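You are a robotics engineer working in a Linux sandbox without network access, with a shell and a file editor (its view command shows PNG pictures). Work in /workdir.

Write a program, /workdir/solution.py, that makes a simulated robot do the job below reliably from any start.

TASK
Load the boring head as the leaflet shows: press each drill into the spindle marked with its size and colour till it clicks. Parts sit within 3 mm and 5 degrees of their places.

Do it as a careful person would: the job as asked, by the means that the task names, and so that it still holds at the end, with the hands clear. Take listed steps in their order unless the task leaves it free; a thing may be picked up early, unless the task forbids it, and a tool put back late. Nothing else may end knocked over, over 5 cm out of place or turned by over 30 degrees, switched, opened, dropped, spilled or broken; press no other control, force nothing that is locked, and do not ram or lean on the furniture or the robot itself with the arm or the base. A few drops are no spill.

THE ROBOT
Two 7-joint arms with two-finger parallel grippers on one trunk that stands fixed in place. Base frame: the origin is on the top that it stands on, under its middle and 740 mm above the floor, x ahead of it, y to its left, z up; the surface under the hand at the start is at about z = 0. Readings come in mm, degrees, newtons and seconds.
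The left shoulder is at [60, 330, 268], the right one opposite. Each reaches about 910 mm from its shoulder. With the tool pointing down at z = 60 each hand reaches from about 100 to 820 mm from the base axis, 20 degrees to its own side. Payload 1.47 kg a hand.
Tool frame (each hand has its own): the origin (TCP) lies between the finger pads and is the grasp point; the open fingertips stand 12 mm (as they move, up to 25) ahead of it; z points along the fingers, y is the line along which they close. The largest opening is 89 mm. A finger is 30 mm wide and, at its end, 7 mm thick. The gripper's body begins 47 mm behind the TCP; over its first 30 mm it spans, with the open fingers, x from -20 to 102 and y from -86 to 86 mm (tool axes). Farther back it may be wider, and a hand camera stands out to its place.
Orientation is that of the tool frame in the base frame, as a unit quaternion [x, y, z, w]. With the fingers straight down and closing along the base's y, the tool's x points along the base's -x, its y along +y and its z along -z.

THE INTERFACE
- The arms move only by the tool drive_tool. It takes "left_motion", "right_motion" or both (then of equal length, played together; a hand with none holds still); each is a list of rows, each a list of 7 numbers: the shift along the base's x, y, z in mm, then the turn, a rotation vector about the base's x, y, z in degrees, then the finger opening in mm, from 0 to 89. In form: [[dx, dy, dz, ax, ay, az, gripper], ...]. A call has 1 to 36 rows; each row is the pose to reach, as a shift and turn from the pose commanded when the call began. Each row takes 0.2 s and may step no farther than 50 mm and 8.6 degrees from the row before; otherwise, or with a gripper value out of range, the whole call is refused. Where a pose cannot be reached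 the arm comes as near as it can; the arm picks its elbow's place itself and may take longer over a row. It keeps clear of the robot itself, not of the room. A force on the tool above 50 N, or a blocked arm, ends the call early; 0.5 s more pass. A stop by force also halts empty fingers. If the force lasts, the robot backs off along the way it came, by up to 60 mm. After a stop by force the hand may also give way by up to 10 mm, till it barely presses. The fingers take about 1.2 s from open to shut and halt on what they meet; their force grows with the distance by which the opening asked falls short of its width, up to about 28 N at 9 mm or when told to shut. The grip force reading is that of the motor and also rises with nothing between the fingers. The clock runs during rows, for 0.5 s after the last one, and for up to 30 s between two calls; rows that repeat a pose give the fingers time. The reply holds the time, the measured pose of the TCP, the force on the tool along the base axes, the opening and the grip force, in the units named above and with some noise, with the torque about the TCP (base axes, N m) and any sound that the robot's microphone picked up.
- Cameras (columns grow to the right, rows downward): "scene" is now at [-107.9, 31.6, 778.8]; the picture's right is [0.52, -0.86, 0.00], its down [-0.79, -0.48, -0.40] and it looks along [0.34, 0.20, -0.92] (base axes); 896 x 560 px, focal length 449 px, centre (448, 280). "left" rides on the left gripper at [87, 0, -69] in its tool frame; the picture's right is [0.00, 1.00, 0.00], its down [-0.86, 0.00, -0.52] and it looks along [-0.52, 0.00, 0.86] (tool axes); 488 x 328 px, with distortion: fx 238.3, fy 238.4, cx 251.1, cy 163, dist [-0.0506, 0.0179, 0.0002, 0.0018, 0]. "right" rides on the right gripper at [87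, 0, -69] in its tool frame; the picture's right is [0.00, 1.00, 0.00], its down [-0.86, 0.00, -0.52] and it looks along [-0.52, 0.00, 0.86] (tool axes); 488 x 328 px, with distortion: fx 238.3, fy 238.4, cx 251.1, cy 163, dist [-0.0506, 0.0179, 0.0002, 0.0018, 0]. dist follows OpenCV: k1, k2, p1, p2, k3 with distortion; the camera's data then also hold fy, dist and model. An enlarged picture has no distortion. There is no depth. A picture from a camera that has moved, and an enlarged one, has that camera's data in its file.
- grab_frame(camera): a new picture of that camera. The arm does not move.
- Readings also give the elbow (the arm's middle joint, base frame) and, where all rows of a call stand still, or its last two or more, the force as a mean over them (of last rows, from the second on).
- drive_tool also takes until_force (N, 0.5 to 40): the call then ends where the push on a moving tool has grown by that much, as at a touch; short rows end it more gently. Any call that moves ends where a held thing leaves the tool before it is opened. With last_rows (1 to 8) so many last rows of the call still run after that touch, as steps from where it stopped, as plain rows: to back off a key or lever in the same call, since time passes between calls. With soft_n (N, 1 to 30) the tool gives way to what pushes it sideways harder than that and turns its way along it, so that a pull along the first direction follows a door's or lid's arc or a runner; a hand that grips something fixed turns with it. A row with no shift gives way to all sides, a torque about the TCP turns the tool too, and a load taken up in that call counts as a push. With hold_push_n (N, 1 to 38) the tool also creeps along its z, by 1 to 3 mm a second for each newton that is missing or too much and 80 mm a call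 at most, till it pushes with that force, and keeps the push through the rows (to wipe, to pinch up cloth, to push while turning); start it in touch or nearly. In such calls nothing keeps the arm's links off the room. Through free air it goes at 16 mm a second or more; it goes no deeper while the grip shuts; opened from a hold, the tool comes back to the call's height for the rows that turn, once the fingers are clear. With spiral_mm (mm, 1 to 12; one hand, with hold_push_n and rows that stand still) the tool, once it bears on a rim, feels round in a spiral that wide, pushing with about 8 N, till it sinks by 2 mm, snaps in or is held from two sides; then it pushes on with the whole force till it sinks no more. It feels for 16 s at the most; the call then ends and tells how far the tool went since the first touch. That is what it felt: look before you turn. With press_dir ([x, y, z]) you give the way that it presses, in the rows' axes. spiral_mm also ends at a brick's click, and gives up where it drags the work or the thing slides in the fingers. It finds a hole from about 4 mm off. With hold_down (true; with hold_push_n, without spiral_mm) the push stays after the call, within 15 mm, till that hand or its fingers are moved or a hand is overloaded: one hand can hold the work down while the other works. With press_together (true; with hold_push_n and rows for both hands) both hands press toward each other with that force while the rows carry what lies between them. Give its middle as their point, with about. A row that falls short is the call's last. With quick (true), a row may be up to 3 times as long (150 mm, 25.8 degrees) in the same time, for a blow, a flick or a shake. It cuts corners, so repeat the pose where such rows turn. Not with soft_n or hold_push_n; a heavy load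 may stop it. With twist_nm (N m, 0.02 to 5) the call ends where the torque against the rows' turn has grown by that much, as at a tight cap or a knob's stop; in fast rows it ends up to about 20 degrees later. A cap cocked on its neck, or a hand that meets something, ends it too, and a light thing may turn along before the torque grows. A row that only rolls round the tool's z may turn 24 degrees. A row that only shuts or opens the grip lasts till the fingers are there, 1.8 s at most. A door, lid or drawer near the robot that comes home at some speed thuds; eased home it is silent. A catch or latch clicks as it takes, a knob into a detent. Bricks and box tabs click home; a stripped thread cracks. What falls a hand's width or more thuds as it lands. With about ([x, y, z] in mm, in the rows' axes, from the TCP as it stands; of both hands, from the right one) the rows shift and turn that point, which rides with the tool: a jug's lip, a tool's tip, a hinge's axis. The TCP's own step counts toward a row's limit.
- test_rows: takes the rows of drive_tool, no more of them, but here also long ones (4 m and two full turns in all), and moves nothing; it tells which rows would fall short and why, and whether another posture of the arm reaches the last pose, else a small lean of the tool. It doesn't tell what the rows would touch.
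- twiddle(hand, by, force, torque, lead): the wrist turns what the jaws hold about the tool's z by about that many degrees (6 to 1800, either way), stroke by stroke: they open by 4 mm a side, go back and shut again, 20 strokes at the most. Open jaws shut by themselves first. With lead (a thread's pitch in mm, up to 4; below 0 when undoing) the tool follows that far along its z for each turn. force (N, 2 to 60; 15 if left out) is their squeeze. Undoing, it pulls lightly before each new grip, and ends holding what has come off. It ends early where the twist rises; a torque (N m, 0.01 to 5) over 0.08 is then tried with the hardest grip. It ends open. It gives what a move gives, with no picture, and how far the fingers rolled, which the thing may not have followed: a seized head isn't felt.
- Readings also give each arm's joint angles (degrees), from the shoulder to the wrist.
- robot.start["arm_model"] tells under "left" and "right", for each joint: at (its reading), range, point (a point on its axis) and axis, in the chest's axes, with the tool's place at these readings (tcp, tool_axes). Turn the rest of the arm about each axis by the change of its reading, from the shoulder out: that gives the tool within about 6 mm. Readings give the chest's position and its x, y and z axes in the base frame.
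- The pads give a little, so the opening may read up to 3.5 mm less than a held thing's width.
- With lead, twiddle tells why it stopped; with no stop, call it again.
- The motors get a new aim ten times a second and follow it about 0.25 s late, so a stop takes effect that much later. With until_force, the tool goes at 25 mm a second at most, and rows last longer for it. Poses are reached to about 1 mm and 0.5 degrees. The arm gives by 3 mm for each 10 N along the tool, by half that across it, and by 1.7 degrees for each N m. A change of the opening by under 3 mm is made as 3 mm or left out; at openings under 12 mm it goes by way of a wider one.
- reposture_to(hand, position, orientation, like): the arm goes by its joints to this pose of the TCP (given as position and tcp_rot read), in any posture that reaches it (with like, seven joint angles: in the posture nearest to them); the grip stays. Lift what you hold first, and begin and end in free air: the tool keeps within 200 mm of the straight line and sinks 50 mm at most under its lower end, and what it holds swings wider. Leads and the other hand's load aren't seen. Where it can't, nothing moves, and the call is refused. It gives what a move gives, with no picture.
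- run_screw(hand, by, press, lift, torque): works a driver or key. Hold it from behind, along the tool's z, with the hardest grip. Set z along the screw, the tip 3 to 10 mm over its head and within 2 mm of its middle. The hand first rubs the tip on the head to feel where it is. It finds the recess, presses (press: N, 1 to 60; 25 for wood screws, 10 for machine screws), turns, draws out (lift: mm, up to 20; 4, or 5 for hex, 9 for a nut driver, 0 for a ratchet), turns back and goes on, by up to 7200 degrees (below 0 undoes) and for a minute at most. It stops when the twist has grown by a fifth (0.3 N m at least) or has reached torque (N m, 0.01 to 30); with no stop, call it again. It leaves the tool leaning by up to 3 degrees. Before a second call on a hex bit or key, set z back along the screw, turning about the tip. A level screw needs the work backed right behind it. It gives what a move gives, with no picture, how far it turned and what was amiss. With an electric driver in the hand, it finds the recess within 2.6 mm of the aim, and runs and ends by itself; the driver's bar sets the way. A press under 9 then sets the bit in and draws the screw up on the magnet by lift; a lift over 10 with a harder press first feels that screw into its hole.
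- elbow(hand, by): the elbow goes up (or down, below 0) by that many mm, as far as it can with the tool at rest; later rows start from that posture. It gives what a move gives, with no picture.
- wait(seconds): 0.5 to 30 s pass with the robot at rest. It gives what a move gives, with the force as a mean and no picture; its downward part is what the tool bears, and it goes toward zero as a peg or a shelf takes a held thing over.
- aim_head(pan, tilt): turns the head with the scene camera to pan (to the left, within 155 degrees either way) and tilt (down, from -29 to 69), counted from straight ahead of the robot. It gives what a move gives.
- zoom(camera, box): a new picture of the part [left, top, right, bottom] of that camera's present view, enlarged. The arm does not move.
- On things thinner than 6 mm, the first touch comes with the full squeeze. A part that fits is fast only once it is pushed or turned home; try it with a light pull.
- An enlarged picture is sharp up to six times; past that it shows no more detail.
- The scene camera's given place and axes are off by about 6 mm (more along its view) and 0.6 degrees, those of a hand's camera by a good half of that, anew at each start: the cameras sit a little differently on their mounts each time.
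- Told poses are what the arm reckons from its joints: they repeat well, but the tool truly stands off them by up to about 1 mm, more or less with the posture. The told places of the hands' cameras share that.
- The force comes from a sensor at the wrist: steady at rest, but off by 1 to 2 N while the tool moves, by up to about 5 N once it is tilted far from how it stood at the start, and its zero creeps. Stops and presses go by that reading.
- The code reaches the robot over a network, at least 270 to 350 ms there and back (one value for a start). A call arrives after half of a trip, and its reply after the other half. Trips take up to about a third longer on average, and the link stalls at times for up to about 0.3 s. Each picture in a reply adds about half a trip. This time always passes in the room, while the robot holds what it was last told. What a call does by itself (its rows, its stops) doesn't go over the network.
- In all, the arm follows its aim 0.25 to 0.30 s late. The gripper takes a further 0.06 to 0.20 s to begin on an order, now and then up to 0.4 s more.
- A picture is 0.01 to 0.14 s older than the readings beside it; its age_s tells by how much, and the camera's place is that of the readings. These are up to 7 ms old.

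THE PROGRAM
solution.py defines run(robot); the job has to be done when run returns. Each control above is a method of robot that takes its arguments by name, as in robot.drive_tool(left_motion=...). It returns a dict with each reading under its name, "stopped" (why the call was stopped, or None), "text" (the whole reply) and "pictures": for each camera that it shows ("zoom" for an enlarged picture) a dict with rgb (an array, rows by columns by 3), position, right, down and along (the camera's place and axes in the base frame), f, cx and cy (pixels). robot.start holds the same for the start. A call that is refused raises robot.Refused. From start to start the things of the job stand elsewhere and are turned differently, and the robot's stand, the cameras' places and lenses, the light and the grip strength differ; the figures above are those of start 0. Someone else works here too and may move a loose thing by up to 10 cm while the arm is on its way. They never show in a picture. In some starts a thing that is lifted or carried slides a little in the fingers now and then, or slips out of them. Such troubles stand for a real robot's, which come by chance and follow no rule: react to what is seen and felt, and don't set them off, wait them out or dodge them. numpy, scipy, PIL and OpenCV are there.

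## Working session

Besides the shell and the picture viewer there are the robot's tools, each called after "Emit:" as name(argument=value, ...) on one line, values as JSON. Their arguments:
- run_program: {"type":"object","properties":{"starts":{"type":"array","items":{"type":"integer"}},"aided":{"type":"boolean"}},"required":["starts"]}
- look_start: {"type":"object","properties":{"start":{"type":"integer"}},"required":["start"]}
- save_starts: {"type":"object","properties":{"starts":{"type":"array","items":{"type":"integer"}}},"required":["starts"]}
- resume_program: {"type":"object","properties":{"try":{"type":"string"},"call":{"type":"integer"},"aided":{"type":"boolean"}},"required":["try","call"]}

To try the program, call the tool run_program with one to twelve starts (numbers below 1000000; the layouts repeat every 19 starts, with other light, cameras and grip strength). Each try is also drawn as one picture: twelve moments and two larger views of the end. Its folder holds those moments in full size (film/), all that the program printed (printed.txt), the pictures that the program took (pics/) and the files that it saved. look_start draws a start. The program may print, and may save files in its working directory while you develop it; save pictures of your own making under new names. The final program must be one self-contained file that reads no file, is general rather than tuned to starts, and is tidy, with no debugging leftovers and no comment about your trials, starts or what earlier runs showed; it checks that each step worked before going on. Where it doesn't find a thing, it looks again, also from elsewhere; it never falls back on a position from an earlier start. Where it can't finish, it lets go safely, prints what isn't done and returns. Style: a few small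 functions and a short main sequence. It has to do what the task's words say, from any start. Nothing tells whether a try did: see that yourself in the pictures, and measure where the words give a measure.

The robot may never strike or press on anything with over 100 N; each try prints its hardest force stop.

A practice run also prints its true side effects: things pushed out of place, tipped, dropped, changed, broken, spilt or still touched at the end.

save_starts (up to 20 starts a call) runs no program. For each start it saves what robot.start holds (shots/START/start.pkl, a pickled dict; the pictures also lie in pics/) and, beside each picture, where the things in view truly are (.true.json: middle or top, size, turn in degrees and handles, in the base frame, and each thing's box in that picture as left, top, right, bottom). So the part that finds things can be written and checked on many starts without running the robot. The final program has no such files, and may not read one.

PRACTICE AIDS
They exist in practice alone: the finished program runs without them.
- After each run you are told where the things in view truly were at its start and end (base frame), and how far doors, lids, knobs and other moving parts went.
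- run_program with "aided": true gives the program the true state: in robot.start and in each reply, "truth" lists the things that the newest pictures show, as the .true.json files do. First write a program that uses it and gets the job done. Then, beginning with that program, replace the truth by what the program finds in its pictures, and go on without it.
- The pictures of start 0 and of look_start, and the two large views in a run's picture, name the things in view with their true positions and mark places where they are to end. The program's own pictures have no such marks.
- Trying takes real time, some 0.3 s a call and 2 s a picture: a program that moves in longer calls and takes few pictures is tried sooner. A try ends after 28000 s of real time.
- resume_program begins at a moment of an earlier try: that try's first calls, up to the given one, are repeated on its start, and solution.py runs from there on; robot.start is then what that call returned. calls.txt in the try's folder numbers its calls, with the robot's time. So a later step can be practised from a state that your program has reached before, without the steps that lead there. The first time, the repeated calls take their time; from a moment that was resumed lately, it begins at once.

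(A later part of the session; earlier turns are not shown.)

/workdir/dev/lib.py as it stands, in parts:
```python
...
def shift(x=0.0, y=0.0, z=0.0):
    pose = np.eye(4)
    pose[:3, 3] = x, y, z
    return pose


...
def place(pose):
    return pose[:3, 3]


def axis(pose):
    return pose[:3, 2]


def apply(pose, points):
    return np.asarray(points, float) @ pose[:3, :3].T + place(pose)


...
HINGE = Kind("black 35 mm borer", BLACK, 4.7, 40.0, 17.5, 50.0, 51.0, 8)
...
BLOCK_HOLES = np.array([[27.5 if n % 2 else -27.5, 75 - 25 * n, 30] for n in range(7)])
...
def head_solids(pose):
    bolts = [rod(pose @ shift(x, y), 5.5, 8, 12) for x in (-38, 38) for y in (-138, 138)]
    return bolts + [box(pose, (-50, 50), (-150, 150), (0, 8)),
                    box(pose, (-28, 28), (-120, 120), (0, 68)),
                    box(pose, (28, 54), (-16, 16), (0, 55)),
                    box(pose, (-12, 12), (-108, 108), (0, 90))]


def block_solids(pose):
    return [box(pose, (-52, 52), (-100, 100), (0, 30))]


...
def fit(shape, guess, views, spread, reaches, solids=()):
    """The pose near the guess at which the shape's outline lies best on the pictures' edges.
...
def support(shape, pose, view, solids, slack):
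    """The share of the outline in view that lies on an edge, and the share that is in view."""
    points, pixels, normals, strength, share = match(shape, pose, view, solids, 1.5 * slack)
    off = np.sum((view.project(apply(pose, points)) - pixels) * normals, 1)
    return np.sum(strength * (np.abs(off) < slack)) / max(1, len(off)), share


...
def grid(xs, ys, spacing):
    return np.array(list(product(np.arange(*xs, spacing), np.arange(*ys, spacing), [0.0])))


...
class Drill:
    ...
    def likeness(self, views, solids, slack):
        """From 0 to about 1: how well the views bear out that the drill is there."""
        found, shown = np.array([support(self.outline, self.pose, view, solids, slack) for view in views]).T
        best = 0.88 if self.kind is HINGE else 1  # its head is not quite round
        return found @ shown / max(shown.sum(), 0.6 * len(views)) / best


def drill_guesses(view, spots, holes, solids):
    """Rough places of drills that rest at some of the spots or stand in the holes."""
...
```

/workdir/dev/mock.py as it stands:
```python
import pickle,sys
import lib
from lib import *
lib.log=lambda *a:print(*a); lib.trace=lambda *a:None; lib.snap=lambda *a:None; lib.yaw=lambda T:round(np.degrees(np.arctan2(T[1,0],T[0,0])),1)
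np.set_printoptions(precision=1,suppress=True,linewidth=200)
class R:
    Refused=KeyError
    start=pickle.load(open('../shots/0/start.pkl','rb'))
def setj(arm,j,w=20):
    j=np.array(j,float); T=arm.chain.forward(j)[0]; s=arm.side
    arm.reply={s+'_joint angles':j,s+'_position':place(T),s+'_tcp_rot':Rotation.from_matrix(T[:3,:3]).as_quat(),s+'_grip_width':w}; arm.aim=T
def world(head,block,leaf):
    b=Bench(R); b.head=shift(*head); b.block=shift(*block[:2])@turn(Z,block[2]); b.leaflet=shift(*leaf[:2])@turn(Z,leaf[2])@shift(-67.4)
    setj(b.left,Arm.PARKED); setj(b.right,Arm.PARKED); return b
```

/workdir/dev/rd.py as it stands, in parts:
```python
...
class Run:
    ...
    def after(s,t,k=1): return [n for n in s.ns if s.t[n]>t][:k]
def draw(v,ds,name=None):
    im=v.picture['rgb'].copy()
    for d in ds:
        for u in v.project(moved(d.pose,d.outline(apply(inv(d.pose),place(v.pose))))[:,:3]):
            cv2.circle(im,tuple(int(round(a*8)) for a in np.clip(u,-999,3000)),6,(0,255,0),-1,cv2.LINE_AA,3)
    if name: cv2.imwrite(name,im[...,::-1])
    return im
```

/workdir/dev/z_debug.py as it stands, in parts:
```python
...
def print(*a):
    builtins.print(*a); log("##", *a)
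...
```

```bash
cd /workdir/runs && sed -n 218,233p 025_start120/log.txt | cut -c1-200; sed -n 266,294p 025_start120/log.txt | cut -c1-200; grep -H -B3 "slipped" 0{18,19,21,22,23,24,25}_*/log.txt | grep -v " go \|pic\|confirm" | cut -c1-210
```

```text
     push 4.1 [-1.7  0.1  9.8] True
     push 4.1 [-2.9  2.4 15. ] True
     push 4.0 [-1.5  1.3 16. ] True
     push 3.9 [-2.   2.2 18.3] True
  pushed True 3.9 [-2.   2.2 18.3]
     eased [-0.1 -0.2 -0.1]
    go left 721.5 [288.2 438.4 329. ] 1 [ 10 -70 -23 149 -22  79  -2]
    go right 727.6 [ 300.2 -275.1  172.3] 1 [-14 -26  26 147   8  77 -12]
pick right black 35 mm borer [ 274.4 -283.2   11.7] 10.0 16.0 tilt 20 room 1.0
  confirm black 35 mm borer [-0.  -0.8  0.8 -0.1  0.  -0. ] 1.13
    pic 22
  took right 9.5 10.0
    go right 745.0 [ 367.2 -239.4  142.7] 1 [-16  -6  28 136   7  71   8]
    t 753.2 right [ 367.  -239.4   31.7] F [0.4, -0.1, 0.7] w 9.5 {'until_force': 4, 'err': 2.2} STOP ['stopped in row 13 (right hand): the force on the tool changed by as much as was asked']
put down [ 390.  -239.7   11. ]
    go right 761.8 [ 388.7 -194.4  154.4] 1 [  3 -30  25 163   7  28  22]
    go right 910.8 [ 288.3 -437.8  329. ] 1 [ 10 -70 -23 149 -22  80  -1]
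leaflet [533.3  93.7   0. ] 1.9 (0.76785713, 1.0)
wide [('black 35 ', 1.09, [382.0, -243.0, 9.0]), ('black 5 m', 0.6, [203.0, 259.0, 77.0])]
    go right 931.4 [ 380.3 -199.   152.8] 1 [  4 -32  26 164   9  28  20]
  seen black 35 mm borer 1.05 [ 392.8 -243.3   14. ] [ 1.  -0.1  0.1] True
    go right 948.1 [ 353.6 -241.   177.9] 1 [  18  -29   -1  153   -1   57 -159]
pick right black 35 mm borer [ 381.4 -242.6   12.4] 10.0 22.0 tilt 0 room 32.8
  confirm black 35 mm borer [ 0.   0.1 -1.1 -0.1  0.   0. ] 0.99
    pic 26
  took right 10.1 10.0
    go right 972.6 [270.3 -91.2 255.9] 1 [ -4 -55  24 158  58  75  85]
    go left 976.7 [200.   34.9 355.4] 1 [  51  -61   -1  157   34   52 -143]
  confirm black 35 mm borer [-1.  -0.9  0.5 -0.7 -0.3 -0. ] 0.86
    pic 28
  took left 33.9 35.0
    go right 995.4 [ 288.9 -437.8  328.8] 1 [ 10 -70 -24 149 -22  79  -2]
    go left 999.4 [220.1  43.8 263.8] 1 [ 60 -29   1 138   0  71 -30]
  confirm black 35 mm borer [0.  0.5 1.1 0.4 0.2 0. ] 1.12
    pic 29
    t 1009.0 left [220.5  43.5 159.2] F [0.5, -0.8, -0.2] w 33.9 {'until_force': 6, 'err': 6.4} STOP ['stopped in row 17 (left hand): the force on the tool changed by as much as was asked']
  insert 6 left over [ 0.4 -0.3  6.4] [0.5, -0.8, -0.2]
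     push 10.4 [0.  0.1 2.3] False
     push 10.2 [-0.9  1.9  6.6] False
     push 10.0 [0.2 1.6 7.9] False
     push 9.5 [-1.3  1.6  9.1] False
     push 9.2 [-0.6  1.1 11.3] False
     push 9.0 [-1.1  1.6 13. ] False
     push 8.5 [-1.5  0.1 13.9] False
    t 1019.2 left [220.3  42.3 153.8] F [1.4, -0.5, 9.6] w 33.9 {'err': 7.1}  ['heard: snap']
018_start57/log.txt-    t 316.6 left [ 334.1 -132.   241.3] F [-0.1, 0.1, 0.3] w 0.0 {'off': 3.0} STOP ['heard: thud', 'stopped (left hand): the held thing left the tool']
018_start57/log.txt-    t 326.8 left [ 367.3 -173.3   43.3] F [-0.6, -0.8, 1.6] w 0.0 {'until_force': 4, 'err': 17.2} STOP ['stopped in row 26 (left hand): the force on the tool changed by as much as was asked'
018_start57/log.txt:## Spindle 2: the red 5 mm drill slipped in the left hand.
--
018_start57/log.txt-  REFUSED left [ 60. -48. -22. 165.  80.  11.  -1.] [ 70.  32.   0. 102. -80.  56. 126.] [ 422. -200.  139.]
018_start57/log.txt-    t 867.8 left [345.9 -68.4 234.8] F [-0.4, -0.4, 0.5] w 0.0 {'off': 3.0} STOP ['heard: thud', 'stopped (left hand): the held thing left the tool']
018_start57/log.txt:## Spindle 2: the red 5 mm drill slipped in the left hand.
--
018_start59/log.txt-  took right 9.6 10.0
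018_start59/log.txt-    t 322.8 right [ 274.1 -151.4  118.3] F [-0.1, -0.6, 0.2] w 0.0 {'off': 110.0} STOP ['stopped (right hand): the held thing left the tool']
018_start59/log.txt:## Spindle 2: the red 5 mm drill slipped in the right hand.
--
018_start59/log.txt-  REFUSED left [ 56. -48.   0. 164. 107.   0. 140.] [ 64. -48.   0. 164.  54.   0. 135.] [288.  -6. 358.]
018_start59/log.txt-    t 801.2 left [406.6 -73.1  31.5] F [0.4, -0.9, -0.3] w 4.7 {'until_force': 4, 'err': 5.7} STOP ['stopped in row 32 (left hand): the force on the tool changed by as much as was asked']
018_start59/log.txt:## Spindle 3: the black 5 mm drill slipped in the left hand.
--
018_start59/log.txt-  took right 34.4 35.0
018_start59/log.txt-    t 1113.7 right [431.3 -53.5 111.9] F [-0.8, -0.2, 0.4] w 1.9 {'err': 0.7} STOP ['stopped in row 5 (right hand): the held thing left the tool']
018_start59/log.txt:## Spindle 7: the black 35 mm borer slipped in the right hand.
--
019_start57/log.txt-  took right 9.6 10.0
019_start57/log.txt-    t 449.5 right [ 181.6 -147.5   55. ] F [0.1, 0.0, 0.2] w 0.0 {'err': 0.6} STOP ['stopped in row 6 (right hand): the held thing left the tool']
019_start57/log.txt:## Spindle 3: the black 5 mm drill slipped out of the right hand.
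--
019_start63/log.txt-  took right 9.9 10.0
019_start63/log.txt-    t 334.9 right [284.   -2.3  62.3] F [0.5, 0.5, 0.4] w 0.0 {'err': 0.5} STOP ['stopped in row 6 (right hand): the held thing left the tool']
019_start63/log.txt:## Spindle 4: the red 5 mm drill slipped out of the right hand.
--
019_start63/log.txt-  took right 80.3 79.0
019_start63/log.txt-    t 666.2 right [ 284.7 -276.3   49.2] F [2.5, 0.6, 1.7] w 48.3 {'err': 1.2} STOP ['stopped in row 6 (right hand): the held thing left the tool']
019_start63/log.txt:## Spindle 7: the black 35 mm borer slipped out of the right hand.
--
019_start63/log.txt-  took right 9.9 10.0
019_start63/log.txt-    t 739.2 right [ 340.5 -281.1   52.6] F [1.0, -0.2, 0.0] w 0.0 {'err': 0.4} STOP ['stopped in row 6 (right hand): the held thing left the tool']
019_start63/log.txt:## Spindle 7: the black 35 mm borer slipped out of the right hand.
--
019_start63/log.txt-  took right 9.9 10.0
019_start63/log.txt-    t 790.3 right [ 309.  -104.9  170.3] F [1.0, 0.2, 0.5] w 0.0 {'off': 36.0} STOP ['stopped (right hand): the held thing left the tool']
019_start63/log.txt:## Spindle 7: the black 35 mm borer slipped out of the right hand.
--
019_start64/log.txt-  took left 19.6 20.0
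019_start64/log.txt-  REFUSED left [ -9.  23.  94. 113. 156. -71. 154.] [ 34. -39. -31. 145. 160. -70. 106.] [221. 386. 231.]
019_start64/log.txt-    t 136.0 left [294.7 239.8 247.4] F [0.4, 0.0, 0.2] w 0.0 {'off': 1.0} STOP ['heard: thud', 'stopped (left hand): the held thing left the tool']
019_start64/log.txt:## Spindle 1: the black 8 mm drill slipped out of the left hand.
--
021_start73/log.txt-  took right 20.0 20.0
021_start73/log.txt-    t 619.7 right [156.2 -65.8 137.9] F [0.0, 0.3, 0.3] w 0.0 {'until_force': 12, 'err': 89.2} STOP ['heard: thud', 'stopped in row 1 (right hand): the held thing left the tool']
021_start73/log.txt:## Spindle 3: the black 5 mm drill slipped out of the right hand.
--
021_start73/log.txt-  took right 10.0 10.0
021_start73/log.txt-    t 762.5 right [ 316.9 -228.4   55.1] F [0.2, 0.6, 0.5] w 0.0 {'err': 0.5} STOP ['stopped in row 6 (right hand): the held thing left the tool']
021_start73/log.txt:## Spindle 6: the red 15 mm borer slipped out of the right hand.
--
023_start76/log.txt-  took right 10.1 10.0
023_start76/log.txt-    t 698.7 right [ 300.2 -149.8   44.4] F [0.7, -0.1, 0.0] w 0.0 {'err': 11.3} STOP ['stopped in row 3 (right hand): the held thing left the tool']
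023_start76/log.txt:## Spindle 7: the black 35 mm borer slipped out of the right hand.
--
023_start79/log.txt-  took right 10.0 10.0
023_start79/log.txt-    t 807.8 right [150.2 -31.7 103. ] F [-1.1, -0.7, -0.1] w 0.0 {'err': 0.6} STOP ['stopped in row 5 (right hand): the held thing left the tool']
023_start79/log.txt:## Spindle 7: the black 35 mm borer slipped out of the right hand.
--
023_start85/log.txt-  took right 4.7 5.0
023_start85/log.txt-    t 435.9 right [267.9 -53.9  55.5] F [0.4, -0.4, -0.5] w 0.0 {'err': 0.3} STOP ['stopped in row 6 (right hand): the held thing left the tool']
023_start85/log.txt:## Spindle 4: the red 5 mm drill slipped out of the right hand.
--
023_start85/log.txt-  took right 9.9 10.0
023_start85/log.txt-    t 891.2 right [269.4 -31.3 217.4] F [0.2, -0.2, -0.4] w 0.0 {'off': 1.0} STOP ['heard: thud, thud', 'stopped (right hand): the held thing left the tool']
023_start85/log.txt:## Spindle 7: the black 35 mm borer slipped out of the right hand.
--
023_start86/log.txt-  took left 19.6 20.0
023_start86/log.txt-    t 208.0 left [201.4 -83.6  84.7] F [0.0, -0.5, -1.0] w 8.0 {'err': 1.7} STOP ['stopped in row 5 (left hand): the held thing left the tool']
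023_start86/log.txt:## Spindle 5: the black 8 mm drill slipped out of the left hand.
--
023_start86/log.txt-  took right 10.0 10.0
023_start86/log.txt-    t 832.2 right [ 348.9 -291.2   53.2] F [-0.1, -0.3, 0.5] w 0.0 {'err': 0.2} STOP ['stopped in row 6 (right hand): the held thing left the tool']
023_start86/log.txt:## Spindle 7: the black 35 mm borer slipped out of the right hand.
--
024_start108/log.txt-  took right 9.7 10.0
024_start108/log.txt-    t 701.1 right [ 379.8 -281.    55.2] F [-0.2, 0.3, -0.6] w 0.0 {'err': 0.6} STOP ['stopped in row 6 (right hand): the held thing left the tool']
024_start108/log.txt:## Spindle 4: the red 5 mm drill slipped out of the right hand.
--
024_start88/log.txt-  took right 9.9 10.0
024_start88/log.txt-    t 289.1 right [ 340.6 -163.2   53.4] F [-0.4, 0.2, -0.1] w 0.0 {'err': 0.6} STOP ['stopped in row 6 (right hand): the held thing left the tool']
024_start88/log.txt:## Spindle 2: the red 5 mm drill slipped out of the right hand.
--
024_start88/log.txt-  took right 9.7 10.0
024_start88/log.txt-    t 745.0 right [153.  -32.1 105.2] F [0.0, 0.6, 0.3] w 0.0 {'err': 0.4} STOP ['stopped in row 5 (right hand): the held thing left the tool']
024_start88/log.txt:## Spindle 6: the red 15 mm borer slipped out of the right hand.
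--
024_start88/log.txt-  took right 9.9 10.0
024_start88/log.txt-    t 811.0 right [183.1 -19.8  55.8] F [-0.3, 0.2, 0.5] w 0.0 {'err': 0.4} STOP ['stopped in row 6 (right hand): the held thing left the tool']
024_start88/log.txt:## Spindle 6: the red 15 mm borer slipped out of the right hand.
--
024_start90/log.txt-  took right 9.7 10.0
024_start90/log.txt-    t 443.9 right [ 313.6 -158.1   89.9] F [0.1, 0.1, -0.4] w 0.0 {'err': 15.3} STOP ['stopped in row 3 (right hand): the held thing left the tool']
024_start90/log.txt:## Spindle 4: the red 5 mm drill slipped out of the right hand.
--
024_start90/log.txt-  took right 9.9 10.0
024_start90/log.txt-    t 984.3 right [ 329.9 -151.3  103.8] F [-0.1, 0.3, 0.0] w 0.0 {'err': 0.8} STOP ['stopped in row 5 (right hand): the held thing left the tool']
024_start90/log.txt:## Spindle 7: the black 35 mm borer slipped out of the right hand.
--
025_start120/log.txt-  took right 10.1 10.0
025_start120/log.txt-    t 788.2 right [ 362.3 -240.9   51.6] F [0.0, -0.2, -0.1] w 0.0 {'err': 2.2} STOP ['stopped in row 5 (right hand): the held thing left the tool']
025_start120/log.txt:## Spindle 7: the black 35 mm borer slipped out of the right hand.
--
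025_start120/log.txt-  took right 10.1 10.0
025_start120/log.txt-    t 846.0 right [ 361.  -240.3   53.7] F [0.3, 0.0, 0.1] w 0.0 {'err': 0.5} STOP ['stopped in row 6 (right hand): the held thing left the tool']
025_start120/log.txt:## Spindle 7: the black 35 mm borer slipped out of the right hand.
--
025_start120/log.txt-  took right 10.1 10.0
025_start120/log.txt-    t 902.5 right [ 356.6 -240.    53.8] F [0.2, -0.1, 0.4] w 0.0 {'err': 0.6} STOP ['stopped in row 6 (right hand): the held thing left the tool']
025_start120/log.txt:## Spindle 7: the black 35 mm borer slipped out of the right hand.
--
025_start121/log.txt-  took right 9.9 10.0
025_start121/log.txt-    t 280.6 right [292.3 -49.8 153. ] F [0.0, 0.3, 0.7] w 0.0 {'off': 36.0} STOP ['stopped (right hand): the held thing left the tool']
025_start121/log.txt:## Spindle 2: the red 5 mm drill slipped out of the right hand.
--
025_start160/log.txt-  took right 34.7 35.0
025_start160/log.txt-    t 737.5 right [403.8 -38.9 111.8] F [0.0, 0.1, 0.4] w 2.5 {'err': 0.4} STOP ['stopped in row 5 (right hand): the held thing left the tool']
025_start160/log.txt:## Spindle 7: the black 35 mm borer slipped out of the right hand.
```

```bash
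cd /workdir/runs && sed -n 76,135p 025_start121/log.txt | cut -c1-200; sed -n 250,300p 025_start121/log.txt | cut -c1-160; grep -n zoom 025_start121/calls.txt | awk '{printf "%s@%s ", $1,$2}'
```

```text
     eased [-1.  -0.6 -2.6]
    go left 254.6 [288.8 438.3 328.7] 2 [ 10 -70 -24 149 -22  80  -2]
    go right 260.4 [348.6  61.5 179.3] 1 [  51    6    3  118    0   56 -119]
pick right red 5 mm drill [321.9  64.8  11.3] 10.0 22.0 tilt 0 room 38.7
  confirm red 5 mm drill [ 0.   0.7  0.9 -0.2 -0.  -0. ] 1.0
    pic 5
  took right 9.9 10.0
    t 280.6 right [292.3 -49.8 153. ] F [0.0, 0.3, 0.7] w 0.0 {'off': 36.0} STOP ['stopped (right hand): the held thing left the tool']
## Spindle 2: the red 5 mm drill slipped out of the right hand.
    go right 287.9 [ 288.4 -438.1  328.3] 1 [ 10 -70 -24 149 -22  79  -1]
leaflet [503.9 129.8   0. ] 1.4 (0.76785713, 1.0)
wide [('red 5 mm ', 1.0, [379.0, 124.0, 11.0]), ('red 5 mm ', 1.0, [110.0, -85.0, 13.0]), ('red 15 mm', 0.98, [306.0, -138.0, 10.0]), ('black 5 m', 0.98, [110.0, 1.0, 10.0]), ('black 35 ', 0.97, [281.
    go right 311.7 [370.9 164.3 152.4] 2 [ 84  22 -24 107 -13  44  72]
  seen red 5 mm drill 1.0 [383.4 119.2  10.3] [ 0.7 -0.7  0. ] True
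  seen black 5 mm drill 0.74 [288.7  -9.1   9.2] [ 0.3 -0.9  0.1] False
    go right 323.8 [270.9  30.6 160.2] 1 [ 64  -9   2 142 -27  43  86]
  seen red 15 mm borer 1.0 [ 296.6 -134.1    9.8] [-0.9  0.4 -0.1] True
  seen black 8 mm drill 0.84 [288.  -16.8  12.9] [ 0.2 -1.   0.1] True
    go right 335.9 [288.6   5.1 149.8] 1 [ 60 -11   2 146 -28  39  83]
  seen red 15 mm borer 1.0 [ 296.4 -133.9    9.6] [-0.9  0.4 -0. ] True
  seen black 8 mm drill 0.85 [287.4 -16.1  10.9] [ 0.2 -1.   0. ] True
    go right 347.8 [258.5  28.8 179.8] 1 [ 66 -12   3 142 -25  46  86]
  seen red 15 mm borer 1.0 [ 296.7 -134.3    9.3] [-0.9  0.4 -0.1] True
  seen black 8 mm drill 0.81 [288.1 -16.7  12.4] [ 0.2 -1.   0.1] True
    go right 363.2 [ 232.6 -284.4  236.4] 1 [ 55 -74 -25 159 -24  93  46]
wide [('red 15 mm', 1.0, [307.0, -137.0, 12.0]), ('red 5 mm ', 0.95, [113.0, -86.0, 11.0]), ('black 5 m', 0.93, [113.0, -0.0, 11.0])]
    go right 379.7 [367.  -34.9 239.2] 1 [ 23 -20  25 138  -8  47  53]
wide [('red 15 mm', 0.99, [307.0, -137.0, 10.0]), ('red 5 mm ', 0.96, [380.0, 122.0, 13.0]), ('black 5 m', 0.91, [113.0, 1.0, 9.0]), ('red 5 mm ', 0.8, [114.0, -85.0, 10.0]), ('black 8 m', 0.77, [286.
    go right 397.7 [116.8  15.7 239.5] 1 [ 62 -27  27 140  -9  63  91]
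wide [('red 5 mm ', 1.0, [112.0, -85.0, 11.0]), ('black 5 m', 0.97, [111.0, 1.0, 11.0]), ('red 15 mm', 0.96, [306.0, -138.0, 11.0]), ('black 35 ', 0.85, [285.0, -3.0, 12.0]), ('black 5 m', 0.68, [283.
    go right 417.0 [271.3  33.5 174.2] 1 [ 41 -11  26 141 -20  43  81]
  seen red 15 mm borer 1.0 [ 296.8 -133.9    9.6] [-0.9  0.4 -0. ] True
  seen black 8 mm drill 0.81 [288.2 -16.5  12.5] [ 0.2 -1.   0.1] True
    go right 432.1 [253.1 229.1 216.9] 1 [ 95  31 -23  80  -8  76 107]
    go right 446.9 [ 288.4 -438.   329. ] 2 [ 10 -70 -23 149 -22  79  -1]
    go left 450.3 [366.4 296.6 241.4] 1 [  8 -51   0 161  -3  50   9]
wide [('red 5 mm ', 0.99, [379.0, 123.0, 12.0]), ('black 35 ', 0.86, [286.0, -5.0, 11.0]), ('black 5 m', 0.59, [236.0, 165.0, 75.0]), ('black 35 ', 0.58, [121.0, 283.0, 8.0])]
    go left 468.2 [288.5 437.9 328.3] 1 [ 10 -70 -23 149 -22  79  -2]
    go right 473.9 [223.  217.1 215.6] 2 [ 78  17   2  99 -23  62  91]
    go right 490.2 [ 288.6 -438.2  328.9] 2 [ 10 -70 -24 149 -22  80  -1]
    go left 492.5 [202.  516.3 237.3] 1 [-19 -56 -25 154 -21  80 -30]
wide []
    go left 506.0 [150.9 193.3 238.3] 1 [ 12 -79  26 160  25  98 -10]
wide [('black 5 m', 0.95, [110.0, 0.0, 9.0]), ('red 5 mm ', 0.73, [110.0, -87.0, 10.0]), ('black 8 m', 0.59, [222.0, 352.0, 100.0]), ('black 35 ', 0.57, [221.0, 416.0, 76.0]), ('black 5 m', 0.57, [221
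    go left 522.5 [281.8 370.9 251.5] 1 [ -7 -48   0 151  -3  82 -36]
    go left 536.4 [265.4 441.  221.1] 1 [ -12  -42  -26  151    0   79 -121]
    go left 548.0 [283.6 281.8 249. ] 1 [-19 -54  25 151  16  83 -66]
    go left 559.1 [288.4 437.9 328.8] 1 [ 10 -70 -23 149 -22  79  -2]
    go right 561.8 [   6.4 -119.4  235.9] 1 [ 69 -62  26 156  22  84  19]
wide [('red 5 mm ', 1.0, [111.0, -84.0, 10.0])]
    go right 575.5 [ 115.5 -505.1  236.3] 1 [-34 -72 -24 159 -23  91  17]
wide [('red 15 mm', 1.0, [306.0, -143.0, 12.0]), ('red 5 mm ', 0.63, [378.0, 116.0, 11.0]), ('black 8 m', 0.59, [282.0, -76.0, 19.0]), ('black 8 m', 0.57, [284.0, -7.0, 11.0]), ('black 35 ', 0.57, [31
    go right 595.0 [315.6 -27.4 160.6] 2 [ 35  -2  24 131 -19  62 129]
  seen red 15 mm borer 1.0 [ 296.  -134.    10.6] [-0.9  0.3 -0. ] False
  seen black 35 mm borer 0.73 [286.2 -14.6  13. ] [ 0.2 -1.   0.2] True
    go right 607.9 [ 331.3 -124.2  153.3] 1 [ 22 -16  25 146 -15  56 115]
  seen red 15 mm borer 1.0 [ 296.  -133.8    9.5] [-0.9  0.3 -0. ] True
    go right 619.3 [ 452.6 -386.   240.3] 1 [  1 -22  -1 140 -22  53  72]
wide []
    go right 639.0 [137.  -86.4 178.7] 1 [  46  -46   25  160   20   65 -121]
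  pushed True 3.2 [-1.7  1.5 18.3]
     eased [-0.5  0.   0.1]
## Spindle 7: no black 35 mm borer was found.
    go left 1002.9 [287.8 437.7 328. ] 2 [ 12 -71 -24 149 -23  80   0]
leaflet [504.  129.8   0. ] 1.4 (0.76785713, 1.0)
wide [('black 35 ', 0.99, [286.0, -3.0, 9.0]), ('black 35 ', 0.76, [271.0, -3.0, 37.0]), ('black 35 ', 0.67, [247.0, 278.0, 76.0])]
    go right 1023.0 [274.4  30.8 151.8] 1 [ 41  -9  25 142 -24  40  84]
  seen black 8 mm drill 0.87 [288.  -16.9  12.7] [ 0.2 -1.   0.1] True
    go right 1033.7 [261.1  31.9 180.5] 1 [ 41 -13  27 141 -18  45  80]
  seen black 8 mm drill 0.82 [288.1 -16.6  12.9] [ 0.2 -1.   0.1] True
    go right 1047.5 [ 232.3 -285.   236.5] 1 [ 14 -66   0 161   0  85  14]
wide [('black 8 m', 0.6, [284.0, -3.0, 12.0]), ('black 5 m', 0.55, [280.0, -57.0, 19.0])]
    go right 1062.6 [272.1  -8.3 161.2] 1 [ 38 -18  26 149 -16  39  75]
  seen black 8 mm drill 0.76 [287.4 -15.7  10.1] [ 0.2 -1.  -0. ] True
    go right 1073.0 [367.6 -34.6 240. ] 1 [ 23 -20  25 138  -9  47  53]
wide [('black 5 m', 0.79, [281.0, -5.0, 22.0])]
    go right 1087.3 [116.8  15.3 239.5] 1 [ 62 -27  27 141  -9  63  91]
wide [('black 35 ', 0.85, [285.0, -3.0, 12.0]), ('black 5 m', 0.67, [282.0, -6.0, 33.0]), ('black 5 m', 0.63, [248.0, 185.0, 76.0])]
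    go right 1101.8 [271.3  33.2 174.7] 1 [ 42 -11  25 141 -20  43  81]
  seen black 8 mm drill 0.83 [288.1 -16.8  12.3] [ 0.2 -1.   0.1] True
    go right 1114.5 [253.3 229.6 216.9] 1 [ 95  31 -23  80  -8  76 106]
    go right 1131.6 [ 288.7 -437.7  328.3] 2 [ 10 -70 -23 149 -22  79  -1]
    go left 1135.4 [366.8 296.1 240.7] 1 [  8 -51   0 161  -4  50  10]
wide [('black 35 ', 0.91, [285.0, -6.0, 9.0]), ('black 35 ', 0.65, [113.0, 236.0, 50.0]), ('black 5 m', 0.58, [237.0, 165.0, 76.0])]
    go left 1152.7 [209.4 234.4 232.6] 1 [ 32 -60   0 159   0  86   2]
    go left 1164.3 [288.7 437.2 328.3] 1 [ 10 -70 -23 149 -22  79  -2]
    go right 1170.3 [224.2 216.7 217.5] 2 [ 79  17   2  99 -23  62  91]
    go right 1184.6 [ 287.8 -437.9  328.2] 1 [ 10 -71 -24 149 -22  79  -1]
    go left 1186.6 [202.6 515.6 237. ] 1 [-19 -56 -25 154 -21  80 -30]
wide []
    go left 1201.3 [150.8 193.4 238.1] 1 [ 12 -79  26 160  25  98 -10]
wide []
    go left 1218.9 [288.7 437.9 328.6] 1 [ 10 -70 -23 149 -22  79  -2]
    go right 1221.7 [   6.8 -119.3  236.4] 1 [ 69 -61  25 156  22  84  19]
wide []
    go right 1236.4 [ 115.6 -505.5  236.7] 1 [-34 -72 -24 159 -23  91  17]
wide [('black 8 m', 0.66, [281.0, -80.0, 19.0]), ('black 8 m', 0.63, [289.0, -66.0, 11.0]), ('black 8 m', 0.58, [280.0, -84.0, 36.0])]
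    go right 1256.5 [314.6 -31.5 161.8] 2 [ 34  -3  25 131 -18  63 128]
  seen black 35 mm borer 0.73 [286.2 -13.9  11.6] [ 0.2 -1.   0.1] True
    go right 1268.7 [311.5 -35.9 176.5] 1 [ 33  -5  26 131 -17  64 127]
  seen black 35 mm borer 0.73 [286.6 -12.9   9.5] [ 0.3 -1.   0.1] True
    go right 1281.8 [ 452.9 -386.4  240.1] 1 [ 25 -24 -22 140 -32  57  80]
wide []
## Spindle 7: no black 35 mm borer was found.
    go right 1299.0 [ 288.2 -437.7  328.8] 1 [ 10 -70 -23 149 -22  80  -2]
leaflet [504.1 129.8   0. ] 1.4 (0.76785713, 1.0)
wide [('black 35 ', 0.97, [281.0, -3.0, 17.0]), ('black 35 ', 0.75, [271.0, -3.0, 37.0]), ('black 5 m', 0.66, [305.0, -45.0, 8.0]), ('black 35 ', 0.66, [247.0, 
    go right 1320.5 [270.4  31.6 160.4] 1 [ 41 -10  26 142 -22  41  82]
  seen black 35 mm borer 0.83 [287.  -14.5  12.8] [ 0.2 -1.   0.2] True
    go right 1342.1 [295.3 -13.6 172. ] 1 [  73  -11  -19  138   -5   53 -127]
pick right black 35 mm borer [284.6  -3.4  10.7] 79.0 89 tilt 0 room 3.1
7:7@16.0 8:8@16.6 9:9@17.1 10:10@17.6 11:11@18.1 13:13@36.6 15:15@41.8 18:18@54.3 20:20@60.3 24:24@67.2 26:26@76.6 28:28@81.8 30:30@94.6 32:32@99.8 34:34@106.5 36:36@111.7 38:38@121.3 40:40@126.4 47:47@153.6 55:55@169.3 74:74@205.8 82:82@221.5 104:104@266.6 116:116@291.8 120:120@312.0 122:122@317.2 124:124@324.1 126:126@329.3 128:128@336.2 130:130@341.4 132:132@348.1 134:134@354.1 136:136@363.6 138:138@368.8 140:140@380.1 142:142@385.2 144:144@398.0 146:146@403.2 148:148@417.3 150:150@422.5 152:152@432.4 154:154@437.5 159:159@450.6 161:161@455.8 165:165@474.3 167:167@479.5 171:171@492.8 173:173@497.9 175:175@506.3 177:177@511.5 179:179@522.8 181:181@528.0 183:183@536.8 185:185@541.9 187:187@548.4 189:189@553.5 192:192@562.1 194:194@567.3 196:196@575.8 198:198@581.1 201:201@595.3 203:203@600.5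 205:205@608.1 207:207@613.3 209:209@619.6 211:211@624.8 217:217@645.2 226:226@666.7 228:228@672.1 237:237@691.0 260:260@737.5 269:269@761.0 271:271@765.6 281:281@786.5 303:303@829.5 312:312@850.3 314:314@854.8 324:324@876.7 347:347@921.9 356:356@943.0 358:358@947.6 367:367@967.0 387:387@1006.6 390:390@1023.3 392:392@1028.5 394:394@1034.1 396:396@1039.2 398:398@1047.8 400:400@1053.0 402:402@1062.9 404:404@1068.1 406:406@1073.4 408:408@1078.5 410:410@1087.6 412:412@1092.8 414:414@1102.1 416:416@1107.3 418:418@1114.8 420:420@1120.0 425:425@1135.7 427:427@1140.9 429:429@1153.0 431:431@1158.2 435:435@1170.6 437:437@1175.8 440:440@1186.9 442:442@1192.9 444:444@1201.6 446:446@1206.8 449:449@1222.0 451:451@1227.2 453:453@1236.8 455:455@1242.0 458:458@1256.8 460:460@1262.0 462:462@1269.0 464:464@1274.2 466:466@1282.2 468:468@1287.4 472:472@1302.9 474:474@1320.8 476:476@1326.0 482:482@1349.0 493:493@1376.5 495:495@1381.7 501:501@1399.5 509:509@1420.1 511:511@1424.4 520:520@1442.6 
```

```bash
cd /workdir/runs/025_start121/pics && python -c "
import cv2,numpy as np
n=['390','392','474','476','458','460']
im=[cv2.imread(f'{k}_zoom.png') for k in n]
cv2.imwrite('/workdir/dev/m0.png',np.vstack([np.hstack(im[i:i+2]) for i in (0,2,4)]))
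"; cat /workdir/dev/rd.py
```

```text
from mock import *
import json,glob,os
def pic(f):
    d=json.load(open(f[:-4]+'.json')); d['rgb']=cv2.imread(f)[...,::-1].copy(); return d
class Run:
    def __init__(s,name):
        s.dir=glob.glob(f'/workdir/runs/{name}*')[0]
        s.files={int(os.path.basename(f).split('_')[0]):f for f in glob.glob(s.dir+'/pics/*_zoom.png')}
        s.ns=sorted(s.files); s.cor={}
        s.t=dict(zip(s.ns,[float(l.split()[1]) for l in open(s.dir+'/calls.txt') if l[0].isdigit() and 'zoom' in l]))
        for side,ns in (('left',s.ns[:2]),('right',s.ns[2:4])):
            a=Arm(R,side); vs=[View(pic(s.files[n]),BASE,[]) for n in ns]; pose=vs[0].pose@inv(a.mount)
            seen=fit(finger_outline,pose,vs,[4,4,4,.4,.4,.4],(9,5,3,1.5,.8,.4))
            s.cor[side]=inv(vs[0].pose)@pose@inv(seen)@vs[0].pose; s.mount=a.mount
    def view(s,n,side=None): return View(pic(s.files[n]),s.cor.get(side,BASE),[])
    def after(s,t,k=1): return [n for n in s.ns if s.t[n]>t][:k]
def draw(v,ds,name=None):
    im=v.picture['rgb'].copy()
    for d in ds:
        for u in v.project(moved(d.pose,d.outline(apply(inv(d.pose),place(v.pose))))[:,:3]):
            cv2.circle(im,tuple(int(round(a*8)) for a in np.clip(u,-999,3000)),6,(0,255,0),-1,cv2.LINE_AA,3)
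    if name: cv2.imwrite(name,im[...,::-1])
    return im[ WARN:0@0.011] global loadsave.cpp:275 findDecoder imread_('390_zoom.png'): can't open/read file: check file path/integrity
[ WARN:0@0.011] global loadsave.cpp:275 findDecoder imread_('392_zoom.png'): can't open/read file: check file path/integrity
[ WARN:0@0.011] global loadsave.cpp:275 findDecoder imread_('474_zoom.png'): can't open/read file: check file path/integrity
[ WARN:0@0.011] global loadsave.cpp:275 findDecoder imread_('476_zoom.png'): can't open/read file: check file path/integrity
[ WARN:0@0.011] global loadsave.cpp:275 findDecoder imread_('458_zoom.png'): can't open/read file: check file path/integrity
[ WARN:0@0.011] global loadsave.cpp:275 findDecoder imread_('460_zoom.png'): can't open/read file: check file path/integrity
Traceback (most recent call last):
  File "<string>", line 5, in <module>
    cv2.imwrite('/workdir/dev/m0.png',np.vstack([np.hstack(im[i:i+2]) for i in (0,2,4)]))
    ~~~~~~~~~~~^^^^^^^^^^^^^^^^^^^^^^^^^^^^^^^^^^^^^^^^^^^^^^^^^^^^^^^^^^^^^^^^^^^^^^^^^^
cv2.error: OpenCV(4.12.0) :-1: error: (-5:Bad argument) in function 'imwrite'
> Overload resolution failed:
>  - img data type = object is not supported
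>  - Expected Ptr<cv::UMat> for argument 'img'
```

View /workdir/dev/m0.png

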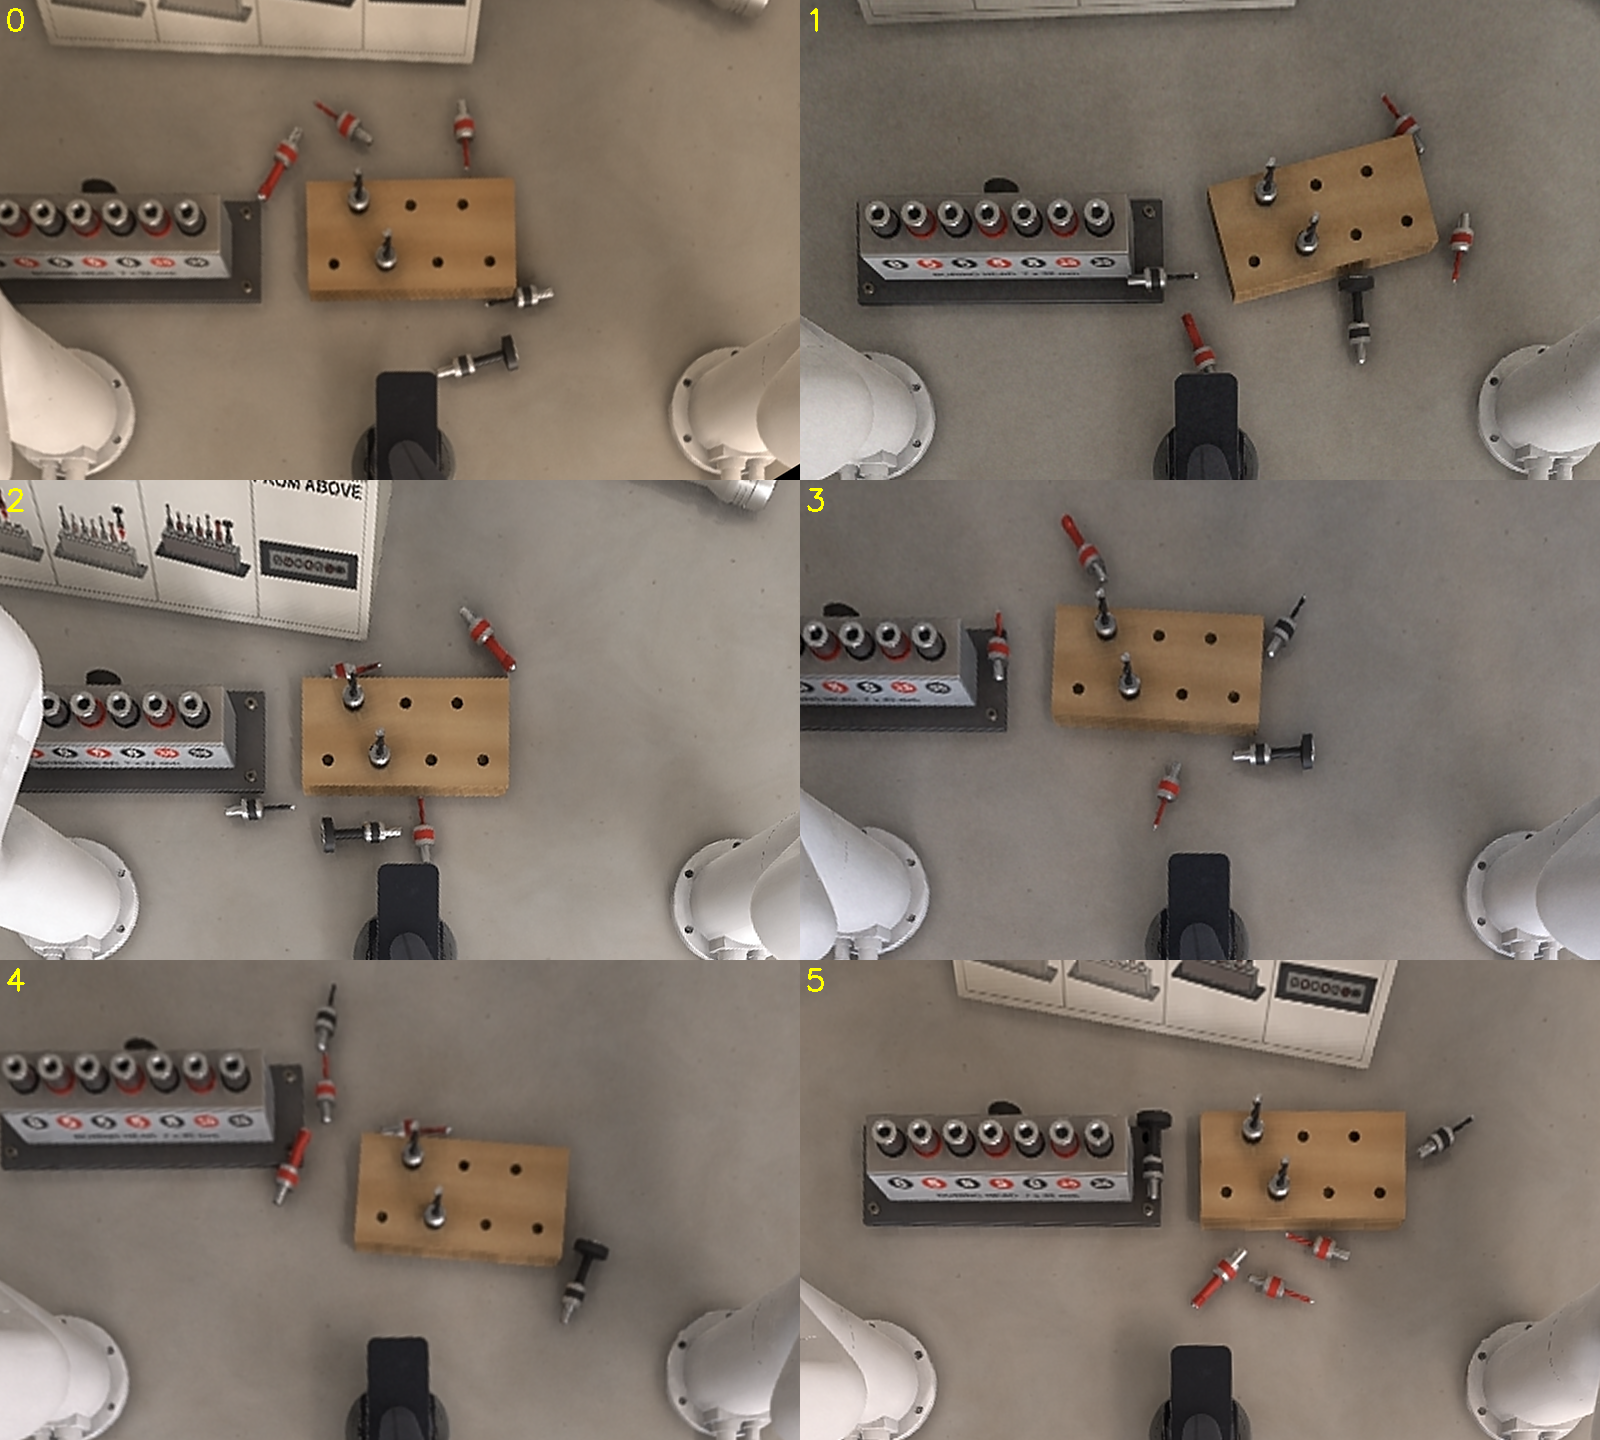

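```bash
cd /workdir/dev && cat > t15.py <<'E'
from rd import *
r=Run('025_start121'); print(len(r.ns),r.ns[-5:])
sup=head_solids(shift(220,290))+block_solids(shift(220.4,-.3))
holes=apply(shift(220.4,-.3),BLOCK_HOLES)
rows=[]
for t in (323,335,595):
    ns=r.after(t,2); vs=[r.view(n,'right') for n in ns]; print(ns)
    spots=grid((-60,60),(-60,60),2.5)+[286,-10,0]; best={}
    for view in vs:
        for d in drill_guesses(view,spots,holes,sup):
            if d.stance: continue
            sp=[2,3,3,5,2,0]; d.pose=fit(d.outline,d.pose,[view],sp,(3,2),sup); l=d.likeness([view],sup,1.5)
            if l>.55:
                d.pose=fit(d.outline,d.pose,vs,sp,(4,2,.72),sup); d.score=d.likeness(vs,sup,.6); print(d.kind.name,place(d.pose),axis(d.pose),round(l,2),round(d.score,2),[np.round(support(d.outline,d.pose,v,sup,.6),2).tolist() for v in vs])
                if d.score>best.get(d.kind,Drill(0,0)).score: best[d.kind]=d
    rows.append(np.hstack([draw(v,[best[HINGE]] if HINGE in best else []) for v in vs]))
cv2.imwrite('m0.png',cv2.resize(np.vstack(rows)[...,::-1],None,fx=1.4,fy=1.4))
E
python t15.py
```

```text
129 [548, 554, 562, 564, 573]
[153, 155]
black 8 mm drill [284.9  -3.3   6.8] [ 0.2 -1.   0.1] 0.92 0.81 [[0.92, 1.0], [0.7, 1.0]]
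black 8 mm drill [300.4 -46.3  13.3] [-0.4  0.9 -0. ] 0.67 0.54 [[0.54, 1.0], [0.53, 1.0]]
black 8 mm drill [287.6 -38.1  18.5] [-0.3  0.9  0. ] 0.58 0.51 [[0.49, 0.8], [0.54, 0.8]]
black 5 mm drill [300.3 -45.8  12.5] [-0.4  0.9 -0.1] 0.65 0.58 [[0.63, 1.0], [0.52, 1.0]]
black 35 mm borer [285.   -3.8   6.8] [ 0.2 -1.   0.2] 1.01 0.8 [[0.81, 1.0], [0.6, 1.0]]
black 35 mm borer [299.4 -45.2  13.6] [-0.4  0.9  0. ] 0.73 0.48 [[0.51, 0.96], [0.33, 0.96]]
black 8 mm drill [280.5  -6.   11.2] [ 0.5 -0.8  0. ] 0.63 0.53 [[0.55, 0.94], [0.51, 0.92]]
black 5 mm drill [275.7   2.   16.3] [-1.  -0.1  0. ] 0.64 0.35 [[0.69, 0.32], [0.6, 0.32]]
black 5 mm drill [280.1 -18.4  17.7] [-0.2  1.   0.1] 0.6 0.34 [[0.32, 0.82], [0.36, 0.82]]
black 35 mm borer [277.9  -1.3  11.3] [-0.1  1.   0.1] 0.58 0.53 [[0.54, 0.6], [0.4, 0.64]]
black 35 mm borer [276.5 -17.5  10.6] [-0.1  1.   0.1] 0.62 0.44 [[0.36, 0.56], [0.44, 0.59]]
[157, 160]
black 8 mm drill [285.2  -2.2   6.5] [ 0.2 -1.   0. ] 0.94 0.82 [[0.89, 1.0], [0.76, 1.0]]
black 8 mm drill [279.  -38.6  17.1] [-0.  -1.  -0.1] 0.62 0.45 [[0.57, 0.89], [0.32, 0.89]]
black 8 mm drill [296.7 -46.   14.2] [-0.2  1.  -0.1] 0.68 0.44 [[0.49, 1.0], [0.4, 1.0]]
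black 5 mm drill [277.4   2.3  19.3] [-1.  -0.   0.1] 0.62 0.58 [[0.74, 0.49], [0.68, 0.49]]
black 5 mm drill [299.8 -45.4  15.7] [-0.3  0.9 -0.1] 0.65 0.58 [[0.63, 1.0], [0.54, 1.0]]
black 5 mm drill [286.8 -17.7   7.1] [ 0.2 -1.  -0. ] 0.6 0.56 [[0.59, 1.0], [0.54, 1.0]]
black 35 mm borer [284.8  -3.3   6.9] [ 0.2 -1.   0.1] 0.93 0.76 [[0.77, 1.0], [0.57, 1.0]]
black 35 mm borer [299.3 -43.8  16. ] [-0.3  1.   0.1] 0.68 0.44 [[0.46, 0.99], [0.32, 1.0]]
black 35 mm borer [281.6  12.8  19.9] [-0.1  1.   0.1] 0.58 0.42 [[0.44, 0.89], [0.3, 0.86]]
black 35 mm borer [278.1  44.5  22.1] [-0.  -1.   0.1] 0.56 0.42 [[0.44, 0.84], [0.31, 0.84]]
black 35 mm borer [273.5 -17.   11.2] [0.  1.  0.1] 0.58 0.51 [[0.51, 0.56], [0.43, 0.59]]
black 8 mm drill [278.5  -6.9  12. ] [ 0.6 -0.8 -0.1] 0.6 0.49 [[0.45, 0.91], [0.53, 0.88]]
black 5 mm drill [277.4   2.4  19.7] [-1.  -0.   0.1] 0.58 0.62 [[0.77, 0.49], [0.75, 0.49]]
black 5 mm drill [274.7 -55.8  11.8] [ 1.   0.2 -0. ] 0.58 0.51 [[0.48, 0.78], [0.53, 0.78]]
black 5 mm drill [285.5 -17.3   8. ] [-0.3  0.9  0. ] 0.67 0.54 [[0.47, 0.91], [0.62, 0.91]]
black 35 mm borer [280.7  -1.8  10.5] [-0.2  1.   0.1] 0.73 0.52 [[0.47, 0.68], [0.45, 0.64]]
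black 35 mm borer [282.1 -17.4  10.1] [-0.3  1.   0.1] 0.58 0.56 [[0.46, 0.74], [0.53, 0.73]]
[240, 242]
black 8 mm drill [283.3  -4.1   8. ] [ 0.3 -1.   0.1] 0.76 0.68 [[0.69, 1.0], [0.67, 0.98]]
black 5 mm drill [281.9  -6.1  15.8] [-0.4  0.9  0. ] 0.68 0.64 [[0.71, 0.65], [0.57, 0.62]]
black 5 mm drill [275.  -57.6  20.2] [ 1.   0.2 -0.1] 0.6 0.55 [[0.56, 0.92], [0.55, 0.91]]
black 35 mm borer [282.   -4.2  13.5] [-0.3  1.   0.1] 0.77 0.52 [[0.52, 0.73], [0.4, 0.66]]
black 8 mm drill [279.2  -8.2  12. ] [ 0.6 -0.8  0.1] 0.65 0.46 [[0.45, 0.89], [0.47, 0.86]]
black 8 mm drill [281.7 -17.3  32.7] [ 0.3 -0.9  0.1] 0.72 0.41 [[0.13, 1.0], [0.68, 1.0]]
black 8 mm drill [281.  -20.3  13.1] [-0.2  1.   0.1] 0.58 0.36 [[0.25, 0.65], [0.49, 0.58]]
black 8 mm drill [281.8 -63.2  44.3] [-0.   1.  -0.1] 0.59 0.34 [[0.31, 1.0], [0.36, 1.0]]
black 5 mm drill [281.9  -5.4  13.8] [-0.4  0.9 -0. ] 0.82 0.65 [[0.67, 0.65], [0.63, 0.6]]
black 5 mm drill [279.3 -29.6  33.6] [-0.2  1.  -0. ] 0.68 0.4 [[0.22, 1.0], [0.57, 1.0]]
black 5 mm drill [280.4 -24.4  21.5] [-0.3  1.   0. ] 0.58 0.45 [[0.3, 0.63], [0.61, 0.58]]
black 35 mm borer [283.5  -4.5   7.1] [ 0.2 -1.   0.2] 1.03 0.71 [[0.56, 1.0], [0.69, 1.0]]
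black 35 mm borer [282.4 -17.1  29.9] [ 0.2 -0.9  0.3] 0.86 0.6 [[0.31, 1.0], [0.75, 0.97]]
```

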